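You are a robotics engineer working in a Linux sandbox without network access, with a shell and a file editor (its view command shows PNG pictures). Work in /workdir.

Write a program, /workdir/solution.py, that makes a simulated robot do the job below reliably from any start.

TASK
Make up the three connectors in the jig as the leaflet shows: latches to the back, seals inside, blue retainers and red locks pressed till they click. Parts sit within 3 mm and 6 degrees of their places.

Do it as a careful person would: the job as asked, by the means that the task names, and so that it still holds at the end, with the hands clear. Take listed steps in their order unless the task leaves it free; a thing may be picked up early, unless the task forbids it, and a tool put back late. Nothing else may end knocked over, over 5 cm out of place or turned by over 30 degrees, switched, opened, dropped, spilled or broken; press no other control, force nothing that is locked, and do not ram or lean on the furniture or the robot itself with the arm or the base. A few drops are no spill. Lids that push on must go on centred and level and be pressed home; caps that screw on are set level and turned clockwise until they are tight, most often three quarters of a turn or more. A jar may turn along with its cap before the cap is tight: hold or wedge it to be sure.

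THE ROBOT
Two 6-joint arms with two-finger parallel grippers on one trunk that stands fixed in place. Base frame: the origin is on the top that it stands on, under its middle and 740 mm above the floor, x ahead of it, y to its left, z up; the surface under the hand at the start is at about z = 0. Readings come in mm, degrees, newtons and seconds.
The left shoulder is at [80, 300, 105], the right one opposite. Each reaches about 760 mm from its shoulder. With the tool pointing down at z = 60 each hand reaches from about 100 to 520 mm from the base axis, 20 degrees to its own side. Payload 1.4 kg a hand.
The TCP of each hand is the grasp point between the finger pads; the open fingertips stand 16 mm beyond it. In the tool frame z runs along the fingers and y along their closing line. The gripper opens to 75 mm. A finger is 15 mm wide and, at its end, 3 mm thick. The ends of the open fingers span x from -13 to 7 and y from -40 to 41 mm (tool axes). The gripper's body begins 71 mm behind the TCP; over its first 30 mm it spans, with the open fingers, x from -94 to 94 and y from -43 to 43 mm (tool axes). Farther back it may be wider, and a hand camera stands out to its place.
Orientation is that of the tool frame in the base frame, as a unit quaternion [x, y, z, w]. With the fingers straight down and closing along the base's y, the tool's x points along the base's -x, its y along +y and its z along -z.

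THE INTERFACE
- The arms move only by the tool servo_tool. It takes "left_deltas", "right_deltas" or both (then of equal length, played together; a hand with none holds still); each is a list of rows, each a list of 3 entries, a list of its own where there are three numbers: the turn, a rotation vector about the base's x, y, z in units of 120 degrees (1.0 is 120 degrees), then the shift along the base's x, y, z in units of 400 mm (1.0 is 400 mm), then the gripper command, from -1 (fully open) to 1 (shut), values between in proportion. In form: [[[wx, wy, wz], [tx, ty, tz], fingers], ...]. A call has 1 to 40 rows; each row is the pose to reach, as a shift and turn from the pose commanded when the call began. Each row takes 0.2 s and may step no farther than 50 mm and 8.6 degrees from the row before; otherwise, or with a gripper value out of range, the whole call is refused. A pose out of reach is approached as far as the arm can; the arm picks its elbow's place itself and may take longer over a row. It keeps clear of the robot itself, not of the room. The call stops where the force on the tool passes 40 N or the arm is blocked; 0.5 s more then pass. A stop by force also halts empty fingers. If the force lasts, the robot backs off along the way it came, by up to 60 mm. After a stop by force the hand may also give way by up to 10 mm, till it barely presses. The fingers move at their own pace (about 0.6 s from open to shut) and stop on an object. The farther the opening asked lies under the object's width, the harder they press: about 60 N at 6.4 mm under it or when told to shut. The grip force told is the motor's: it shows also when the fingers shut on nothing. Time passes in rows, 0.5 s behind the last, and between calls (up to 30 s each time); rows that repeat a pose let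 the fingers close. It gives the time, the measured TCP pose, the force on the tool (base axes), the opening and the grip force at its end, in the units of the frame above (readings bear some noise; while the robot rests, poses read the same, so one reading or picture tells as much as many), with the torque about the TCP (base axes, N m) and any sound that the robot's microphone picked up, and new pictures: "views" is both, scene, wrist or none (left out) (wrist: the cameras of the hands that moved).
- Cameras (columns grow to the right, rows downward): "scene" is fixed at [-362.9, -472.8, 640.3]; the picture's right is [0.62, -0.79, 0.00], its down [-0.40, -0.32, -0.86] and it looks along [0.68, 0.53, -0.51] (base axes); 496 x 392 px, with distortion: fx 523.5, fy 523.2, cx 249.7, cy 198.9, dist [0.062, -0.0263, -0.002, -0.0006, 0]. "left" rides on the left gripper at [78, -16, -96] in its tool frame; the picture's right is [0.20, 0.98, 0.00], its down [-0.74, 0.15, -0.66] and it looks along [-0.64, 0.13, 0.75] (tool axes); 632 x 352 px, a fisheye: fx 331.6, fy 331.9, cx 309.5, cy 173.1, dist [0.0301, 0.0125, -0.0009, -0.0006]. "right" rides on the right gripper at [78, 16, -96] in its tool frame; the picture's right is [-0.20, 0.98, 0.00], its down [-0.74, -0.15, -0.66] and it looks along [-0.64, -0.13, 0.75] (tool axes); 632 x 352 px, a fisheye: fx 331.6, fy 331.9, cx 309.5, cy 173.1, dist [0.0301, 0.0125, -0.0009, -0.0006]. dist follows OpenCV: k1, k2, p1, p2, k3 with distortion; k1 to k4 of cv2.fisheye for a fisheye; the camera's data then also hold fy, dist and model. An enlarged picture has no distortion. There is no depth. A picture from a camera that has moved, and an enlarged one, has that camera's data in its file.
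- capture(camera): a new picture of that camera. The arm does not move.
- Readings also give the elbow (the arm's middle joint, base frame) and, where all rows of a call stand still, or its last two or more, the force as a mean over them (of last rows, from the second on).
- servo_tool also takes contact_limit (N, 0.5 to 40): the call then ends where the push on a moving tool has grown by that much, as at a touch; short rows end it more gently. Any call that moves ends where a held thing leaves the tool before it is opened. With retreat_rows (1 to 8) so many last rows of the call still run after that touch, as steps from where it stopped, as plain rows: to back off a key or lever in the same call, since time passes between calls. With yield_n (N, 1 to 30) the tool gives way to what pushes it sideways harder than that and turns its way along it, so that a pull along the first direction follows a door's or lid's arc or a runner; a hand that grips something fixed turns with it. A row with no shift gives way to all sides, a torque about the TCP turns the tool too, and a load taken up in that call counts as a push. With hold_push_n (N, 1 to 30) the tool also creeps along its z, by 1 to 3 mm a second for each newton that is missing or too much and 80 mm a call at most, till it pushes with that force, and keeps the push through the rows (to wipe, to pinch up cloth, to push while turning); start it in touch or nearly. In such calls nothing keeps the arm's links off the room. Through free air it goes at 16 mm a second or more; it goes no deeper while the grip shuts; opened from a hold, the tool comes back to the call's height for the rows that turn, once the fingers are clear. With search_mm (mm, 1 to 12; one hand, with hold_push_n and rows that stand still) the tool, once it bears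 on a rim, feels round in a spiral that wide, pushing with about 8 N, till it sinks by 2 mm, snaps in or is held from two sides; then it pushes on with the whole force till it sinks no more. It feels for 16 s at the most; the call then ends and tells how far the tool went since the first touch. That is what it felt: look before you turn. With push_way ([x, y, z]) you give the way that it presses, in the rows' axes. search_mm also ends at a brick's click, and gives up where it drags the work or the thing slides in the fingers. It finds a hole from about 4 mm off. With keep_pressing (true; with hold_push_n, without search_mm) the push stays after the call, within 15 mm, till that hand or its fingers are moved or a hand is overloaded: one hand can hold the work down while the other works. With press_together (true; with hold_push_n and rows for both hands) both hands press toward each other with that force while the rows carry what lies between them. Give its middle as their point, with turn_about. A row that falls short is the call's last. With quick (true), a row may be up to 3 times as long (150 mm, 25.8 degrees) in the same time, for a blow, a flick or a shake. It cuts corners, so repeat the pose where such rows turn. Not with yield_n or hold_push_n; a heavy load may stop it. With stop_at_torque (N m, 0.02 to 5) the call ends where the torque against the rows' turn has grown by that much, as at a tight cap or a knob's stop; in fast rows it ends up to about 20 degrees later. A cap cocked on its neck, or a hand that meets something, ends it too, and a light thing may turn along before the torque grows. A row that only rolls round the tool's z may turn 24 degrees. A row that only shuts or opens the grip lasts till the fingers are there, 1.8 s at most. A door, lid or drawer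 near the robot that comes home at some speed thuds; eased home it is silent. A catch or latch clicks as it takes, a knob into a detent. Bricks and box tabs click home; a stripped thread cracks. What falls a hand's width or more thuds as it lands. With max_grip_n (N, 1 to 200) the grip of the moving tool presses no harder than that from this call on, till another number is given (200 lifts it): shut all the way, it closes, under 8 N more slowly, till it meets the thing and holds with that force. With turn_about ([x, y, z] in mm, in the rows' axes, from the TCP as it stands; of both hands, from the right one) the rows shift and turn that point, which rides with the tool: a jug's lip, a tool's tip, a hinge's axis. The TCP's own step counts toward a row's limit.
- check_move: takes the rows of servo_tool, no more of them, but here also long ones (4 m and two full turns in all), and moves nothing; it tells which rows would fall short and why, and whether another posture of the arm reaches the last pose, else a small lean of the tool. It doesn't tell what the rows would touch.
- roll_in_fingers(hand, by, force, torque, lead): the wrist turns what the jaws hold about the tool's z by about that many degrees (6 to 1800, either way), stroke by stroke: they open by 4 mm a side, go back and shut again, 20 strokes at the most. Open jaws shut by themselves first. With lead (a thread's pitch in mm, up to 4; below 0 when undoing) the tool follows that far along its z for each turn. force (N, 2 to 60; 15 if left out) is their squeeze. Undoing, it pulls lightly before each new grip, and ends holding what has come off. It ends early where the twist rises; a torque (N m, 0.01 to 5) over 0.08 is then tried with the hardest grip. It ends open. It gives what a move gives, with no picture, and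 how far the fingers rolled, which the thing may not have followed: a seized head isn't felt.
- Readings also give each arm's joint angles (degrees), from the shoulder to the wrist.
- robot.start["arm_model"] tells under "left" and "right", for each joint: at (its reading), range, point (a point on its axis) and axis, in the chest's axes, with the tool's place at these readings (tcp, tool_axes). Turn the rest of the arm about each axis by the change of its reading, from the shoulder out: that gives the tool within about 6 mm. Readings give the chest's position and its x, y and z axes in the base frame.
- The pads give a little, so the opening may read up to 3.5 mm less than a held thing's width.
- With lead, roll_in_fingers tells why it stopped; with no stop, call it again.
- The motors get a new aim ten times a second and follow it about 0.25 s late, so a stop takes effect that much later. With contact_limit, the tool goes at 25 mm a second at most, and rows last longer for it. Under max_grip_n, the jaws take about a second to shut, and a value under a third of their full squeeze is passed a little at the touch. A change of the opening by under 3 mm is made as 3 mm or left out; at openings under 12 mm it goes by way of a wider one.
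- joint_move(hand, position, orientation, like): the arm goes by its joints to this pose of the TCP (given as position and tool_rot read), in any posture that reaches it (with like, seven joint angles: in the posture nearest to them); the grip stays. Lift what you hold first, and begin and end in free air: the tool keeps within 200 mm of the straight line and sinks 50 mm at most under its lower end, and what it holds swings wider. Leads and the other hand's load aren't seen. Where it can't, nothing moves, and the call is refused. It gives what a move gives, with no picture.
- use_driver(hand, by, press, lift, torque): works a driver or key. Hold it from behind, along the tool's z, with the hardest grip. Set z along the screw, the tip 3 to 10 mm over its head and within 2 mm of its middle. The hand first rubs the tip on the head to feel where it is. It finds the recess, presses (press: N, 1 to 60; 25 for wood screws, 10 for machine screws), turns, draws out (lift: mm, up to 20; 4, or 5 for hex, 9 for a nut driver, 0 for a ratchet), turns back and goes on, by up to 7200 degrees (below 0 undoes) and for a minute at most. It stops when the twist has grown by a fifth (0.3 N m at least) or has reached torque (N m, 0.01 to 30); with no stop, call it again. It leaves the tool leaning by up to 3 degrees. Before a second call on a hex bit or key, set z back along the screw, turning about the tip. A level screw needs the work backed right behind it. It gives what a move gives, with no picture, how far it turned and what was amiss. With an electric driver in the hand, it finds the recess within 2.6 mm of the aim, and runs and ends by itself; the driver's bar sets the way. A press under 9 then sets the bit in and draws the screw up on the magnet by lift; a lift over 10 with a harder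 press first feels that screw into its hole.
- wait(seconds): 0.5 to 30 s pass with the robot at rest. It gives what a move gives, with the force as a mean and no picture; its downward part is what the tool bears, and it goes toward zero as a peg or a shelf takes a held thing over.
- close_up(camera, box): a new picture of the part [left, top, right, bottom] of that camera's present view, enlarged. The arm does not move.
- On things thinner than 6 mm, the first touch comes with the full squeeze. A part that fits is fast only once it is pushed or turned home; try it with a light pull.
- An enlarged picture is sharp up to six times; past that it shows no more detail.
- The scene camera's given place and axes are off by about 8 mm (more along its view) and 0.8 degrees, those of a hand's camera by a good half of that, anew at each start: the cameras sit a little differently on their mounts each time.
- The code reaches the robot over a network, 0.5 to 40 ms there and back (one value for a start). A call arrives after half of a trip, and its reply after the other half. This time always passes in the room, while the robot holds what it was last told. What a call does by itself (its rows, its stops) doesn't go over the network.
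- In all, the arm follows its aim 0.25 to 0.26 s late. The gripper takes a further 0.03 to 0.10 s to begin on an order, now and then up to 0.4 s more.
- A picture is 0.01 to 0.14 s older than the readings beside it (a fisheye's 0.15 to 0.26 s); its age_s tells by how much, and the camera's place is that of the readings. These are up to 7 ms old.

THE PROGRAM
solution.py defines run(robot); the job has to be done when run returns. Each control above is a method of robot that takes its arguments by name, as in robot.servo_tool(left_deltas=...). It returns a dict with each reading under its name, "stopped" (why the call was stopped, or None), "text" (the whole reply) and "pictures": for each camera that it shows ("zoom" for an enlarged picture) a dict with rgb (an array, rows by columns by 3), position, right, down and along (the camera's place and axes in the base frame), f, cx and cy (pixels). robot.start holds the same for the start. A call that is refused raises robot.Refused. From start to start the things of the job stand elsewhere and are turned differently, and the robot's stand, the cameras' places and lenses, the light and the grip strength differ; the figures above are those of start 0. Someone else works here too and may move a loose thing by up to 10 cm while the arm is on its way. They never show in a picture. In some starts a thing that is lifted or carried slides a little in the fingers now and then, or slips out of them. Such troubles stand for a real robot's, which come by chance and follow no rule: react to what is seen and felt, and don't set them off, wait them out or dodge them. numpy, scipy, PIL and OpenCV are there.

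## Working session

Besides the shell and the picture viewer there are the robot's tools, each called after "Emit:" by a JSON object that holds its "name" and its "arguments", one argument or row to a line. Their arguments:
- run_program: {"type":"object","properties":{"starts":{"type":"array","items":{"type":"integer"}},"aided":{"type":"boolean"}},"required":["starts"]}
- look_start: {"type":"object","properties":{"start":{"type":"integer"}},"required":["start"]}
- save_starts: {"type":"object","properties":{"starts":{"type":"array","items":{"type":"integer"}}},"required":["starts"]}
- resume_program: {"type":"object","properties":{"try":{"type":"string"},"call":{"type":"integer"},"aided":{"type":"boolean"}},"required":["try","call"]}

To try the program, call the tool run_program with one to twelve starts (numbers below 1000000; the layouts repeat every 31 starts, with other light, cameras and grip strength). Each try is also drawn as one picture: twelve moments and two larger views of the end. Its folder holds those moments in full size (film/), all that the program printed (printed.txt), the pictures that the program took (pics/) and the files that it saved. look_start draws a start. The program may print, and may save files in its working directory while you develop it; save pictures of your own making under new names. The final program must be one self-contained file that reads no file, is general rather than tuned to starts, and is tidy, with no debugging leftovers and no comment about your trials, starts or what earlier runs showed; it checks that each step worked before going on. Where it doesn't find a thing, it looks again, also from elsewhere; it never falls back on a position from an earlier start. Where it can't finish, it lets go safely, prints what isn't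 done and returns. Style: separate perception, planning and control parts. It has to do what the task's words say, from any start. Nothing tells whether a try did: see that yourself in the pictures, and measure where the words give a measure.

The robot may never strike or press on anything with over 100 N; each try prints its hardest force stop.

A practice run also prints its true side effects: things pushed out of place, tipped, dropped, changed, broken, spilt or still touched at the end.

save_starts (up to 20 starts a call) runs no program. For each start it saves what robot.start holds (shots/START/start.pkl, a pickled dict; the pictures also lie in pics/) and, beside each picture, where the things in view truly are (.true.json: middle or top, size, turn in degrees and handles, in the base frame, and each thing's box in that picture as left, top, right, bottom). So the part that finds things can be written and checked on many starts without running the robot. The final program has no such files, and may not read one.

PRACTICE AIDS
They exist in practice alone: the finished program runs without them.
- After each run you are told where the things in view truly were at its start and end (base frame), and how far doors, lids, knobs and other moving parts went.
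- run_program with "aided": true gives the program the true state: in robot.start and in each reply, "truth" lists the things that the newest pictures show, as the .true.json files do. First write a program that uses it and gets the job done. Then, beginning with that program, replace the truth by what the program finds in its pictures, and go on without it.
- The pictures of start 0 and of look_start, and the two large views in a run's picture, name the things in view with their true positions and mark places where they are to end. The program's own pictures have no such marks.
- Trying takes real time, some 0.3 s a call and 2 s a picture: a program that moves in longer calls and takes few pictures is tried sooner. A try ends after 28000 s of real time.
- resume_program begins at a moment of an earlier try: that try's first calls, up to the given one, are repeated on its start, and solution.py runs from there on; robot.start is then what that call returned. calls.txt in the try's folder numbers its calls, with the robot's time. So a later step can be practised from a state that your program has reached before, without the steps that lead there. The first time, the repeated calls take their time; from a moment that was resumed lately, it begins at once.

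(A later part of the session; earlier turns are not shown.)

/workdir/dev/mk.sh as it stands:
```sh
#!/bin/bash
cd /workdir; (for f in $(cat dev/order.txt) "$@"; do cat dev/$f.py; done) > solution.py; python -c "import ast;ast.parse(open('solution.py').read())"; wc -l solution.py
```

```bash
cd /workdir/dev; cat p3_vision.py p4_find.py
```

```text
# ====================================================================================== perception

class View:
    """A picture with its camera. The frame is the camera's pose: x right, y down, z along."""

    def __init__(self, picture, frame=None, gains=1.0):
        self.rgb = np.minimum(picture["rgb"] * gains, 255).astype(np.float32)
        axes = np.array([picture["right"], picture["down"], picture["along"]], float).T
        self.frame = pose(picture["position"], Rotation.from_matrix(axes).as_matrix()) if frame is None else frame
        self.focal = np.array([picture["f"], picture.get("fy", picture["f"])])
        self.centre = np.array([picture["cx"], picture["cy"]])
        self.model, self.dist = picture.get("model"), np.array(picture.get("dist", ()), float)
        self.size = np.array(self.rgb.shape[1::-1])
        self.smooth = cv2.GaussianBlur(self.rgb, (0, 0), 0.9)
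        self.blockers, self.cache = [], {}

    @property
    def eye(self):
        return self.frame[:3, 3]

    def project(self, points):
        local = apply(inverse(self.frame), np.atleast_2d(points))
        flat = local[:, :2] / np.maximum(local[:, 2:], 1e-3)
        k = self.dist
        if self.model == "fisheye":
            angle = np.arctan2(np.linalg.norm(local[:, :2], axis=1), local[:, 2]).clip(0, 1.6)[:, None]
            flat = unit(local[:, :2]) * angle * (1 + sum(k[i] * angle ** (2 * i + 2) for i in range(4)))
        elif self.model:
            x, y = flat.T
            r2 = np.minimum(x * x + y * y, 1.5)
            gain = 1 + k[0] * r2 + k[1] * r2 ** 2 + k[4] * r2 ** 3
            flat = np.c_[x * gain + 2 * k[2] * x * y + k[3] * (r2 + 2 * x * x),
                         y * gain + 2 * k[3] * x * y + k[2] * (r2 + 2 * y * y)]
        return flat * self.focal + self.centre

    def rays(self, pixels):
        flat = (np.atleast_2d(pixels).astype(float) - self.centre) / self.focal
        if self.model:
            undo = cv2.fisheye.undistortPoints if self.model == "fisheye" else cv2.undistortPoints
            flat = undo(flat[:, None], np.eye(3), self.dist)[:, 0]
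        return unit(np.c_[flat, np.ones(len(flat))]) @ self.frame[:3, :3].T

    def on_level(self, pixels, height):
        rays = self.rays(pixels)
        return self.eye + rays * ((height - self.eye[2]) / np.minimum(rays[:, 2:], -1e-3))

    def holds(self, pixels, border=0):
        return ((pixels >= border) & (pixels <= self.size - 1 - border)).all(axis=-1)

    def scale(self, point):
        """Pixels to the millimetre at a point."""
        pixels = self.project([point, point + self.frame[:3, 0], point + self.frame[:3, 1]])
        return float(np.linalg.norm(pixels[1:] - pixels[0], axis=1).mean())

    def blocked(self, points):
        hidden = np.zeros(len(points), bool)
        for shape, frame, margin in self.blockers:
            back = inverse(frame)
            hidden |= shape.hides(apply(back, points), apply(back, self.eye), margin)
        return hidden

    def covered(self, grow, count=None):
        """The pixels that show the blockers (or the first few: the fingers come first), and so many more around them."""
        mask = sum((silhouette(self, shape, frame) for shape, frame, _ in self.blockers[:count]), np.zeros(self.size[::-1], np.uint8))
        return cv2.dilate(mask, np.ones((2 * grow + 1,) * 2, np.uint8)) > 0

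    def tint(self, colour):
        """How much each pixel looks like the colour, from 0 to 1."""
        if colour not in self.cache:
            self.cache[colour] = likeness(self.smooth, colour)
        return self.cache[colour]


def ramp(value, zero, one):
    return np.clip((value - zero) / (one - zero), 0, 1)


def likeness(rgb, colour):
    red, green, blue = np.moveaxis(np.log(rgb + 6), -1, 0)
    warm, cool, light = red - green, blue - green, rgb.max(axis=-1)
    if colour == "orange":
        share = ramp(warm, 0.15, 0.35) * ramp(cool, -0.2, -0.4)
    elif colour == "red":
        share = ramp(warm, 0.25, 0.5) * ramp(cool, -0.4, -0.2)
    elif colour == "blue":
        share = ramp(cool, 0.1, 0.22) * ramp(cool - warm, 0.2, 0.4)
    elif colour == "slate":
        share = ramp(cool, -0.06, 0.06) * ramp(cool - warm, 0.1, 0.3)
    elif colour == "green":
        share = ramp(warm, -0.08, -0.16) * ramp(cool, 0.03, -0.04)
    elif colour == "white":
        share = ramp(warm, -0.16, -0.06) * ramp(warm, 0.35, 0.22) * ramp(cool, -0.5, -0.35) * ramp(light, 55, 90)
    else:
        share = ramp(np.abs(warm), 0.2, 0.1) * ramp(light, 110, 80)
    return share.astype(np.float32)


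def sample(image, pixels):
    flat = pixels.astype(np.float32).reshape(len(pixels), -1, 2)
    values = cv2.remap(image, flat, None, cv2.INTER_LINEAR, borderMode=cv2.BORDER_REPLICATE)
    return values.reshape(pixels.shape[:-1] + image.shape[2:])


class Outline:
    """Points on the edges of a shape that a view should show, with their normals in the picture."""

    def __init__(self, view, shape, frame, step=9.0):
        eye = apply(inverse(frame), view.eye)
        spacing = step / view.scale(view.eye + view.rays(view.size / 2)[0] * length(eye - shape.middle))
        index, share = shape.samples(max(spacing, 0.5))
        local, tangent, across, shows, contour = shape.on_edges(index, share, eye)
        points = apply(frame, local)
        pixels = view.project(points)
        along = view.project(apply(frame, local + 0.1 * tangent)) - pixels
        keep = shows & view.holds(pixels, 3) & (np.linalg.norm(along, axis=1) > 0.025 * step / spacing)
        keep[keep] = ~shape.hides(local[keep], eye) & ~view.blocked(points[keep])
        self.index, self.share, self.local, self.pixels = index[keep], share[keep], local[keep], pixels[keep]
        self.along = unit(along[keep])
        normal = self.along[:, ::-1] * (1, -1)
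        outward = view.project(apply(frame, self.local + 0.1 * across[keep])) - self.pixels
        self.normal = normal * np.sign((normal * outward).sum(axis=1, keepdims=True) + 1e-12)
        beyond = self.local + 0.4 * across[keep]
        beyond += unit(beyond - eye) * 2 * length(shape.high - shape.low)
        self.rim = (contour & shape.outline[index])[keep] & ~shape.hides(beyond, eye, 0.0)
        soft = ~contour[keep] & shape.soft[self.index]
        self.weight = shape.weight[self.index] * np.where(self.rim, 1.0, np.where(soft, 0.08, 0.6))

    def __len__(self):
        return len(self.index)


def edge_candidates(view, outline, colour, reach):
    """Along each normal: where the picture has edges (offsets in pixels) and how fit each one is."""
    steps = np.arange(-reach - 4, reach + 5, dtype=float)
    line = outline.pixels[:, None] + outline.normal[:, None] * steps[None, :, None]
    profile = sum(sample(view.smooth, line + outline.along[:, None] * s) for s in (-2, 0, 2)) / 3
    slope = (profile[:, 2:] - profile[:, :-2]) / 2
    grey = slope.mean(axis=2, keepdims=True)
    strength = np.sqrt(grey[..., 0] ** 2 + 2 * ((slope - grey) ** 2).sum(axis=2))
    before, peak, after = strength[:, 2:-4], strength[:, 3:-3], strength[:, 4:-2]
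    offsets = steps[4:-4] + np.clip((after - before) / (2 * (2 * peak - before - after) + 1e-6), -0.5, 0.5)
    contrast = peak / (profile[:, 4:-4].mean(axis=2) + 40)
    fitness = ((peak >= before) & (peak > after)) * ramp(contrast, 0.008, 0.05)
    like = likeness(profile, colour)
    inside, outside = like[:, 1:-7], like[:, 7:-1]
    rim = 0.1 + 0.9 * inside * (1 - 0.6 * outside)
    return offsets, fitness * np.where(outline.rim[:, None], rim, 1.0)


class Fit:
    """A shape's pose as found in pictures; score is the share of its edges that were found."""

    def __init__(self, shape, frame, score=0.0, support=0.0):
        self.shape, self.frame, self.score, self.support = shape, frame, score, support


def refine(views, shape, start, reach=(14, 6, 3), slack=(10.0, 6.0), prior=None):
    """Move a shape till its edges lie on those of the pictures; slack is the prior's (mm, degrees)."""
    prior = start if prior is None else prior
    stiffness = 1 / np.concatenate([np.broadcast_to(s, 3) for s in slack]) ** 2
    frame, score, support = start, 0.0, 0.0
    for span in reach:
        sets = []
        for view in views:
            outline = Outline(view, shape, frame)
            if len(outline) > 5:
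                sets.append((view, outline, *edge_candidates(view, outline, shape.colour, span)))
        if not sets:
            return Fit(shape, frame)
        for sigma in np.geomspace(span / 2, max(span / 6, 0.7), 5):
            pivot = apply(frame, shape.middle)
            error = np.r_[pivot - apply(prior, shape.middle), difference(frame, prior)[1]]
            normal, pull = np.diag(stiffness), -stiffness * error
            found = support = 0.0
            for view, outline, offsets, fitness in sets:
                points = apply(frame, outline.local)
                pixels = view.project(points)
                gaps = offsets - ((pixels - outline.pixels) * outline.normal).sum(axis=1)[:, None]
                odds = fitness * np.exp(-0.5 * (gaps / sigma) ** 2)
                total = odds.sum(axis=1)
                gap = (odds * gaps).sum(axis=1) / (total + 1e-9)
                trust = 0.15 * outline.weight * total / (total + 0.15) / sigma ** 2
                rate = np.stack([((view.project(points + 0.1 * axis) - pixels) * outline.normal).sum(axis=1)
                                 for axis in np.eye(3)], axis=1) / 0.1
                jacobian = np.c_[rate, np.radians(np.cross(points - pivot, rate))]
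                normal += jacobian.T @ (jacobian * trust[:, None])
                pull += jacobian.T @ (trust * gap)
                near = (fitness * np.exp(-0.5 * (gaps / 1.5) ** 2)).max(axis=1)
                found += (outline.weight * ramp(near, 0.05, 0.3)).sum()
                support += outline.weight.sum()
            step = np.linalg.solve(normal, pull)
            frame, score = nudged(frame, step[:3], step[3:], pivot), found / support
    return Fit(shape, frame, score, support)


def sized(view, fit):
    """A lock's fit, marked down where there is more red round it: a lock also fits inside a larger one."""
    if fit.shape.colour == "red":
        inner = cv2.dilate(silhouette(view, fit.shape, fit.frame), np.ones((11, 11), np.uint8))
        band = (cv2.dilate(inner, np.ones((15, 15), np.uint8)) > inner) & ~view.covered(2, 1)
        for shape, frame, _ in view.blockers:
            if shape.colour == "red":
                band &= silhouette(view, shape, frame) == 0
        fit.score -= 2 * (view.tint("red")[band] > 0.5).sum() / max(1, band.sum())
    return fit


def silhouette(view, shape, frame, shrink=1):
    mask = np.zeros(tuple(view.size[::-1] // shrink), np.uint8)
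    for corners in shape.corners:
        pixels = (view.project(apply(frame, corners)).clip(-4000, 4000) + 0.5) / shrink - 0.5
        cv2.fillConvexPoly(mask, cv2.convexHull(np.round(pixels * 8).astype(np.int32)), 1, shift=3)
    return mask


def edge_maps(view, shrink):
    """Edge strength of the reduced picture across each of eight directions."""
    if shrink not in view.cache:
        small = cv2.resize(view.smooth, tuple(view.size // shrink), interpolation=cv2.INTER_AREA)
        small = np.log(small + 25)
        small = 2.0 * small - 1.4 * small.mean(axis=2, keepdims=True)
        dx, dy = (cv2.Sobel(small, cv2.CV_32F, *order, scale=1 / 8) for order in ((1, 0), (0, 1)))
        full = np.sqrt((dx ** 2 + dy ** 2).sum(axis=2)) + 1e-6
        maps = []
        for angle in np.arange(8) * np.pi / 8:
            part = np.linalg.norm(dx * np.cos(angle) + dy * np.sin(angle), axis=2)
            strength = (ramp(full, 0.01, 0.08) * (part / full) ** 6).astype(np.float32)
            maps.append(cv2.GaussianBlur(strength, (0, 0), 0.9))
        view.cache[shrink] = maps
    return view.cache[shrink]


def sweep(view, shape, guess, radius):
    """Slide a shape across the picture, by up to radius mm, to where edges and colour fit best."""
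    middle = apply(guess, shape.middle)
    scale = view.scale(middle)
    shrink = int(np.clip(round(scale * 0.7), 1, 6))
    blockers, view.blockers = view.blockers, []
    outline = Outline(view, shape, guess, 2.5 * shrink)
    view.blockers = blockers
    if len(outline) < 10:
        return Fit(shape, guess)
    reach = int(radius * scale / shrink) + 1
    pad = reach + 4
    key = (shape.colour, shrink, pad)
    if key not in view.cache:
        tint = cv2.resize(view.tint(shape.colour), tuple(view.size // shrink), interpolation=cv2.INTER_AREA)
        view.cache[key] = [np.pad(m, pad) for m in edge_maps(view, shrink) + [tint]]
    maps = view.cache[key]

    def window(image, pixel):
        column, row = np.round(pixel).astype(int) + pad
        return image[row - reach:row + reach + 1, column - reach:column + reach + 1]

    total = np.zeros((2 * reach + 1,) * 2, np.float32)
    bins = np.round(np.arctan2(outline.normal[:, 1], outline.normal[:, 0]) * 8 / np.pi).astype(int) % 8
    for pixel, normal, direction, weight, rim in zip((outline.pixels + 0.5) / shrink - 0.5, outline.normal, bins,
                                                     outline.weight, outline.rim):
        total += weight * window(maps[direction], pixel)
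        if rim:
            total += weight * 0.5 * (window(maps[8], pixel - 2 * normal) - 0.7 * window(maps[8], pixel + 2 * normal))
    row, column = np.unravel_index(total.argmax(), total.shape)
    ray = view.rays(view.project(middle) + np.array([column - reach, row - reach]) * shrink)[0]
    shift = view.eye + ray * length(middle - view.eye) - middle
    return Fit(shape, nudged(guess, shift), float(total.max() / (outline.weight.sum() + 5)))


def best(fits, count=1):
    return sorted(fits, key=lambda fit: -fit.score)[:count]


def find_fingers(view, opening):
    """Where the fingers truly are, in a view whose frame is the camera's given place on the hand."""
    shape = fingers_shape(opening)
    shape.middle = FINGERTIP
    rough = [sweep(view, shape, pose(unit(FINGERTIP - view.eye) * depth), 12) for depth in range(-21, 22, 3)]
    return best(refine([view], shape, fit.frame, (10, 6, 3, 3), (15, 0.6), np.eye(4)) for fit in best(rough, 3))[0]


def colour_gains(view, fingers):
    """The gains that give the fingers their known grey, and so take out a camera's colour cast."""
    inside = cv2.erode(silhouette(view, fingers.shape, fingers.frame), np.ones((9, 9), np.uint8)) > 0
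    gains = np.exp((0.0, 0.0, -0.07) - np.median(np.log(view.smooth + 6)[inside] - np.log(view.smooth[inside][:, 1:2] + 6), axis=0))
    return gains / gains.min()


def blobs(view, colour, height, areas, hidden=None):
    """The places, on a level, of the patches of a colour whose area (square mm) is in a range."""
    mask = view.tint(colour) > 0.5
    if hidden is not None:
        mask &= ~hidden
    count, _, stats, centres = cv2.connectedComponentsWithStats(mask.astype(np.uint8))
    places = []
    for label in range(1, count):
        if stats[label, cv2.CC_STAT_AREA] >= 12 and view.rays(centres[label])[0, 2] < -0.25:
            place = view.on_level(centres[label], height)[0]
            if areas[0] < stats[label, cv2.CC_STAT_AREA] / view.scale(place) ** 2 < areas[1]:
                places.append(place)
    return places


def find_jig(view):
    """The jig in a wide view, from pairs of patches that lie as far apart as two of its nests."""
    rough = []
    for a, b in permutations(blobs(view, "slate", PLATE_TOP + NEST_RIM, (400, 3500))[:12], 2):
        for first, second in combinations(NESTS, 2):
            stretch = (second - first) / length(b - a)
            if abs(stretch - 1) < 0.2:
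                rot = turn(Z, heading(b - a))
                origin = view.eye + (a - view.eye) * stretch - rot @ (first, 0, NEST_RIM - 3)
                rough.append(sweep(view, JIG, pose(origin, rot), 10))
    fits = [refine([view], JIG, fit.frame, (12, 8, 5, 3, 3), (30, 6)) for fit in best(rough, 4)]
    return best(fits + [Fit(JIG, np.eye(4))])[0]


def track(view, shape, guess, radius, slack, depths=(0,), yaws=(0,)):
    """Find a shape near a guessed pose. Depths and yaws are further guesses to start from."""
    middle = apply(guess, shape.middle)
    rough = [sweep(view, shape, nudged(guess, unit(middle - view.eye) * depth, Z * yaw, middle), radius)
             for depth in depths for yaw in yaws]
    starts = [fit.frame for fit in best(rough, 3)] + [guess]
    return best(refine([view], shape, start, (12, 6, 3, 3), slack, guess) for start in starts)[0]


def table_map(views, points):
    """For each point on the table: 1 if a view shows bare table there, -1 if all show else, 0 if none sees it."""
    bare, seen = np.zeros(points.shape[:2], bool), np.zeros(points.shape[:2], bool)
    for view in views:
        pixels = view.project(points.reshape(-1, 3)).reshape(*points.shape[:2], 2)
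        shown = view.holds(pixels) & (sample(view.covered(4).astype(np.float32), pixels) == 0) & (pixels[..., 1] < 0.84 * view.size[1])
        bare |= shown & (sample(view.tint("green"), pixels) > 0.5)
        seen |= shown
    return (2.0 * bare - seen).astype(np.float32)


def find_leaflet(views, jig, cell=3.0):
    """The leaflet behind the jig: a straight edge of its width, with bare table before and beside it."""
    template = np.zeros((int(90 / cell), int(450 / cell)), np.float32)
    front, side = int(12 / cell), int(15 / cell)
    template[:front] = 1.0
    template[front:3 * front, :side] = template[front:3 * front, -side:] = 4.0
    template[front:, side:-side] = -0.4
    template[front:2 * front, side:-side] = -1.0
    xs, ys = np.meshgrid(np.arange(-450, 450, cell), np.arange(40, 480, cell))
    grid = np.stack([xs, ys, 0 * xs], axis=-1)
    level = pose((*jig[:2, 3], 0), jig[:3, :3])
    wide = np.stack(np.meshgrid(np.arange(-660, 660, cell), np.arange(-660, 660, cell), [0.0]), axis=-1)[:, :, 0]
    chart, fits = table_map(views, apply(level, wide)), []
    for yaw in np.arange(-45, 45.1, 1.0):
        turned = sample(chart, (grid @ turn(Z, yaw).T + 660)[..., :2] / cell)
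        scores = cv2.matchTemplate(turned, template, cv2.TM_CCORR) / np.abs(template).sum()
        row, column = np.unravel_index(scores.argmax(), scores.shape)
        foot = grid[row + front, column + template.shape[1] // 2]
        fits.append(Fit(LEAFLET, level @ pose(rot=turn(Z, yaw)) @ pose(foot, turn(X, -LEAFLET_LEAN)), scores.max()))
    return best(fits)[0]


def find_walls(views, jig, bases, cell=6.0):
    """Blocks, in the jig's frame, beyond the table's back and its ends: walls may stand there."""
    steps = np.arange(-720, 720, cell)
    grid = np.stack(np.meshgrid(steps, steps, [-PLATE_TOP]), axis=-1)[:, :, 0]
    bare = grid[cv2.erode((table_map(views, apply(jig, grid)) > 0).astype(np.uint8), np.ones((5, 5), np.uint8)) > 0]
    walls = []
    for way in (-X, X, Y):
        edge = np.percentile(bare @ way, 99.7)
        if edge < 690 and edge > (apply(inverse(jig), bases) @ way).max() + 300:
            walls.append(way * (edge + 1000) + np.array([[-1000.0], [1000.0]]))
    return walls


def resting(shape, rot, place, floor=0.0):
    """The pose of a shape that touches a level, turned so, with its middle over a place."""
    frame = pose(rot=rot)
    return pose((*(place - apply(frame, shape.middle))[:2], floor - apply(frame, shape.points)[:, 2].min()), rot)


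def lies_flat(shape, frame):
    return frame[2, :3] @ upward(frame) > 0.995 and apply(frame, shape.points)[:, 2].min() < 3.0


def identify(view, kind, place, sizes, floor=0.0, leaning=False):
    """The part of a kind that lies about a place, on a level: on its usual face, or else in any attitude."""
    usual = turn(X, 90 if kind == "lock" else 0)
    attitudes = [usual]
    if leaning:
        attitudes = [turn(turn(Z, way) @ X, tilt) @ usual for tilt in (15, 35) for way in range(0, 360, 45)]
        attitudes += [turn(axis, angle) @ usual for axis, angle in ((X, 0), (X, 90), (X, -90), (X, 180), (Y, 90), (Y, -90))]
    fits = []
    for shape in (SHAPES[kind][size] for size in sizes):
        rough = [sweep(view, shape, resting(shape, turn(Z, yaw) @ rot, place, floor), 22)
                 for rot in attitudes for yaw in range(0, 180 if kind in ("seal", "retainer") and not leaning else 360, 15 if leaning else 10)]
        for fit in best(rough, 8 if leaning else 3):
            prior = resting(shape, fit.frame[:3, :3], apply(fit.frame, shape.middle), floor)
            slack = ((10, 10, 5), 10) if leaning else ((10, 10, 1.5), (1, 1, 10))
            fits.append(sized(view, refine([view], shape, fit.frame, (10, 6, 4, 3), slack, prior)))
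    return best([fit for fit in fits if convincing(fit)] or fits)[0]


def convincing(fit, leniency=0.0, support=25):
    return fit.score > (0.72 if fit.shape.colour == "white" else 0.85) - leniency and fit.support > support


def bare_spots(views, jig, cell=5.0):
    """Places about the jig where the views show nothing but table within 40 mm."""
    xs, ys = np.meshgrid(np.arange(-400, 400, cell), np.arange(-250, 150, cell))
    grid = apply(pose((*jig[:2, 3], 0), jig[:3, :3]), np.stack([xs, ys, 0 * xs], axis=-1))
    bare = cv2.distanceTransform(np.pad(table_map(views, grid) > 0, 1).astype(np.uint8), cv2.DIST_L2, 5)[1:-1, 1:-1]
    return list(grid[::6, ::6][bare[::6, ::6] * cell > 40])
```

```bash
cd /workdir; dev/mk.sh; awk 'length>120{print FILENAME":"FNR": "length}' dev/p*.py | wc -l; awk 'length>120{print FILENAME":"FNR": "$0}' dev/p*.py | cut -c1-190; python -m pyflakes --version; python -m flake8 --version; python -m pycodestyle --version; python --version
```

```text
2144 solution.py
49
dev/p1_shape.py:59:             for offset, height, faces, weight in ((chamfer, top, (Z, slope), 0.5), (0, top - chamfer, (slope, -out), 1.0)):
dev/p1_shape.py:62:             section = ((gap, floor), (gap, top - chamfer), (gap + chamfer, top), (outer[i] / 2, top), (outer[i] / 2, floor))
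dev/p1b_things.py:95: ARM_FOOT = np.array([[(-40, -28, 0), (40, 28, 140)], [(-28, -40, 0), (28, 40, 140)], [(-37, -101, 0), (37, 101, 10)]], float)
dev/p1b_things.py:99: PALM_RODS = np.array([(-12, 18, -81, -76, 22, -76, 19), (-12, -18, -81, -76, -22, -76, 19), (0, -27, -71, -6, 35, -80, 9),
dev/p1b_things.py:100:                       (-13, -10, -115, 81, -9, -124, 5), (79, -17, -106, 85, -17, -113, 14), (-41, 0, -103, -48, 0, -190, 29)], float)
dev/p1b_things.py:101: FOOT_RODS = np.array([(25, -81, 46, 23, 82, 46, 21), (7, -93, 45, 5, 93, 45, 24), (-24, -84, 45, -17, 87, 44, 24)], float)
dev/p1b_things.py:107: DEPTHS = {"housing": NEST_RIM - 0.5, "seal": HOUSING_RIM - HOUSING_FLOOR, "retainer": PLUG, "lock": TONGUE}      # of the seats
dev/p1b_things.py:108: CORES = {"housing": 24.0 * Z, "seal": 5.0 * Z, "retainer": 10.0 * Z, "lock": LOCK_HEAD}     # the middles of the stoutest parts
dev/p1b_things.py:121:     return pose({"housing": (NESTS[part[1]], 0, 0.5), "seal": (0, 0, HOUSING_FLOOR), "retainer": (0, 0, HOUSING_RIM - PLUG),
dev/p3_vision.py:65:         """The pixels that show the blockers (or the first few: the fingers come first), and so many more around them."""
dev/p3_vision.py:66:         mask = sum((silhouette(self, shape, frame) for shape, frame, _ in self.blockers[:count]), np.zeros(self.size[::-1], np.uint8))
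dev/p4_find.py:18:     gains = np.exp((0.0, 0.0, -0.07) - np.median(np.log(view.smooth + 6)[inside] - np.log(view.smooth[inside][:, 1:2] + 6), axis=0))
dev/p4_find.py:65:         shown = view.holds(pixels) & (sample(view.covered(4).astype(np.float32), pixels) == 0) & (pixels[..., 1] < 0.84 * view.size[1])
dev/p4_find.py:122:         attitudes += [turn(axis, angle) @ usual for axis, angle in ((X, 0), (X, 90), (X, -90), (X, 180), (Y, 90), (Y, -90))]
dev/p4_find.py:126:                  for rot in attitudes for yaw in range(0, 180 if kind in ("seal", "retainer") and not leaning else 360, 15 if leaning else 10)]
dev/p5_plan.py:40:         """Balls (x, y, z, radius) that cover the hand, the points of its load and, as the last 9, the forearm and wrist."""
dev/p5_plan.py:69:     return np.vstack([np.c_[apply(frame, rods[:, :3]), apply(frame, rods[:, 3:6]), rods[:, 6]] for rods, frame in placed])
dev/p5_plan.py:201:         if all(map(free, vias)) and all(free(joints) for a, b in zip(route, route[1:]) for joints in joint_line(a, b, 2.5)):
dev/p5_plan.py:325:             found.append(Grasp(pose(point - rot @ (0.5, 0, 16), rot), (shape.high - shape.low) @ np.abs(closing), 6, 90 - 5 * depth))
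dev/p5_plan.py:366:             if gap < least - tolerance or (balls[:, 2] - balls[:, 3] * np.where(balls[:, 3] > 3, 1.2, -1)).min() < -2 * tolerance:
dev/p5_plan.py:371:             cost = max(cost, 8 * max(0, 3 - gap) + 1.5 * max(0, 12 - self.model.freedom(joints)) + 6 * max(0, LEEWAY + 9 - leeway))
dev/p5_plan.py:380:         return all(self.obstacles.clearance(np.c_[apply(hand, balls[:, :3]), balls[:, 3]], table=False) > 0 for balls in sweep)
dev/p5_plan.py:386:         return float((self.obstacles.distances(along.reshape(-1, 3)).min(axis=0).reshape(len(points), -1) < 0).any(axis=1).mean())
dev/p5_plan.py:447:         lopsided = [grasp.lopsided(share * (WIDEST - grasp.opening) / 2) for grasp in plain for share in (0.5, -0.5, 1, -1)]
dev/p5_plan.py:453:                 lifts += [(cost - bonus, name, grasp, tipped or [levelled(self.frame[:3, :3])])] if np.isfinite(cost) else []
dev/p5_plan.py:472:         spots = sorted(free_spots(self.scene, self.accesses[lifts[0][1]]), key=lambda spot: self.detour(spot, lifts[0][1]))
dev/p5_plan.py:504:     """Choose the arm, the turn of its hand, the side that touches and the shift by which a fingertip draws a part into the open."""
dev/p5_plan.py:564:     loose = [apply(frame, shape_of(other).middle) for other, frame in scene.parts.items() if other not in scene.seated | {part}]
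dev/p5_plan.py:568:         cost = crowding + 0.02 * abs(x - NESTS[part[1]]) + access.discomfort(swing_pose(edge, swung(held, 0), 0, -2), opening, 25)
dev/p5_plan.py:581:             cost = access.discomfort(place @ inverse(held), opening + 12) + 0.05 * (length(spot - hand[:3, 3]) + abs(yaw))
dev/p6_arm.py:48:             reply = self.ask("joint_move", hand=self.name, position=tool[:3, 3].tolist(), orientation=quaternion.tolist(),
dev/p6_arm.py:76:         aims = [row for a, b in zip([self.aim] + aims, aims) for row in self.rows_between(a, b, 1.1)] + [aims[-1]] * hold
dev/p7_bench.py:116:         postures = viewpoints(arm.model, scene.jig[:3, 3], (200, farthest), self.clearance(arm, floor=55), self.rng, 40, 28)
dev/p7_bench.py:126:                 view.blockers += [(shape_of(part), fit.frame @ inverse(scene.jig) @ scene.parts[part], 2.0) for part in scene.seated]
dev/p7_bench.py:141:             wide.blockers[1:] = [(shape, frame, 0) for shape, frame in scene.things() if shape.colour in alike or shape is LEAFLET]
dev/p7_bench.py:147:                         or length(place - scene.jig[:3, 3]) > 520 or all((kind, size) in scene.parts for size in sizes)):
dev/p7_bench.py:150:                 for leaning, spot in product((False, True)[:1 + thorough], (place, raised)[:1 + (raised[2] > place[2] + 3)]):
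dev/p7_bench.py:167:                                                  (second, "sideways", 480, False), (second, "ahead", 620, True))[:rounds]:
dev/p8_job.py:15:         """Find a loose part again, close to where it was last seen. While other things hide it, it is taken to be there."""
dev/p8_job.py:20:         kin = [(part[0], size) for size in range(3) if part[0] == "lock" and (part[0], size) not in scene.seated | {part}]
dev/p8_job.py:46:             fit = best([fit] + [track(view, shape, nudged(guess, spin=angle * Y, about=pivot), 10, ((6, 2, 6), (4, 12, 4)), (-4, 0, 4))
dev/p8_job.py:65:         frame = self.come_over(arm, part, touch_pose(part, self.scene.parts[part], rot, side)[0], WIDEST if side else 30)
dev/p8_job.py:139:         self.scene.parts[part] = resting(shape_of(part), levelled(place[:3, :3]), apply(arm.hand @ held, shape_of(part).middle))
dev/p8_job.py:197:         twin = twins(part)[self.carry(arm, part, held, [nudged(self.scene.seat(part), depth * Z) @ twin for twin in twins(part)], 24)]
dev/p8_job.py:251:                               (10, 6, 3, 3), ((1, 1, 5), (8, 5, 2))) for start in level[::2] for tilt in (-16, 0, 16))[0]
dev/p8_job.py:253:             if not convincing(fit, 0.05) or fit.frame[2, 2] < 0.985 and apply(inverse(seat) @ fit.frame, shape.points)[:, 2].max() > 20:
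dev/p8_job.py:272:         rots = [turn(Z, heading(seat[:3, 0]) + yaw) @ DOWN for yaw in ((0, 180) if part[0] == "seal" else (0, 90, 180, 270))]
dev/p8_job.py:274:                    key=lambda hand: access.discomfort(nudged(hand, 12 * Z), 0) + 0.05 * length(difference(hand, arm.hand)[1]))
dev/p8_job.py:289:         ready = {name: access for name, access in accesses.items() if self.bench.arms[name].calibrated or self.mishaps > 2}
Python 3.13.15
python3.13: No module named pyflakes
python3.13: No module named flake8
python3.13: No module named pycodestyle
```

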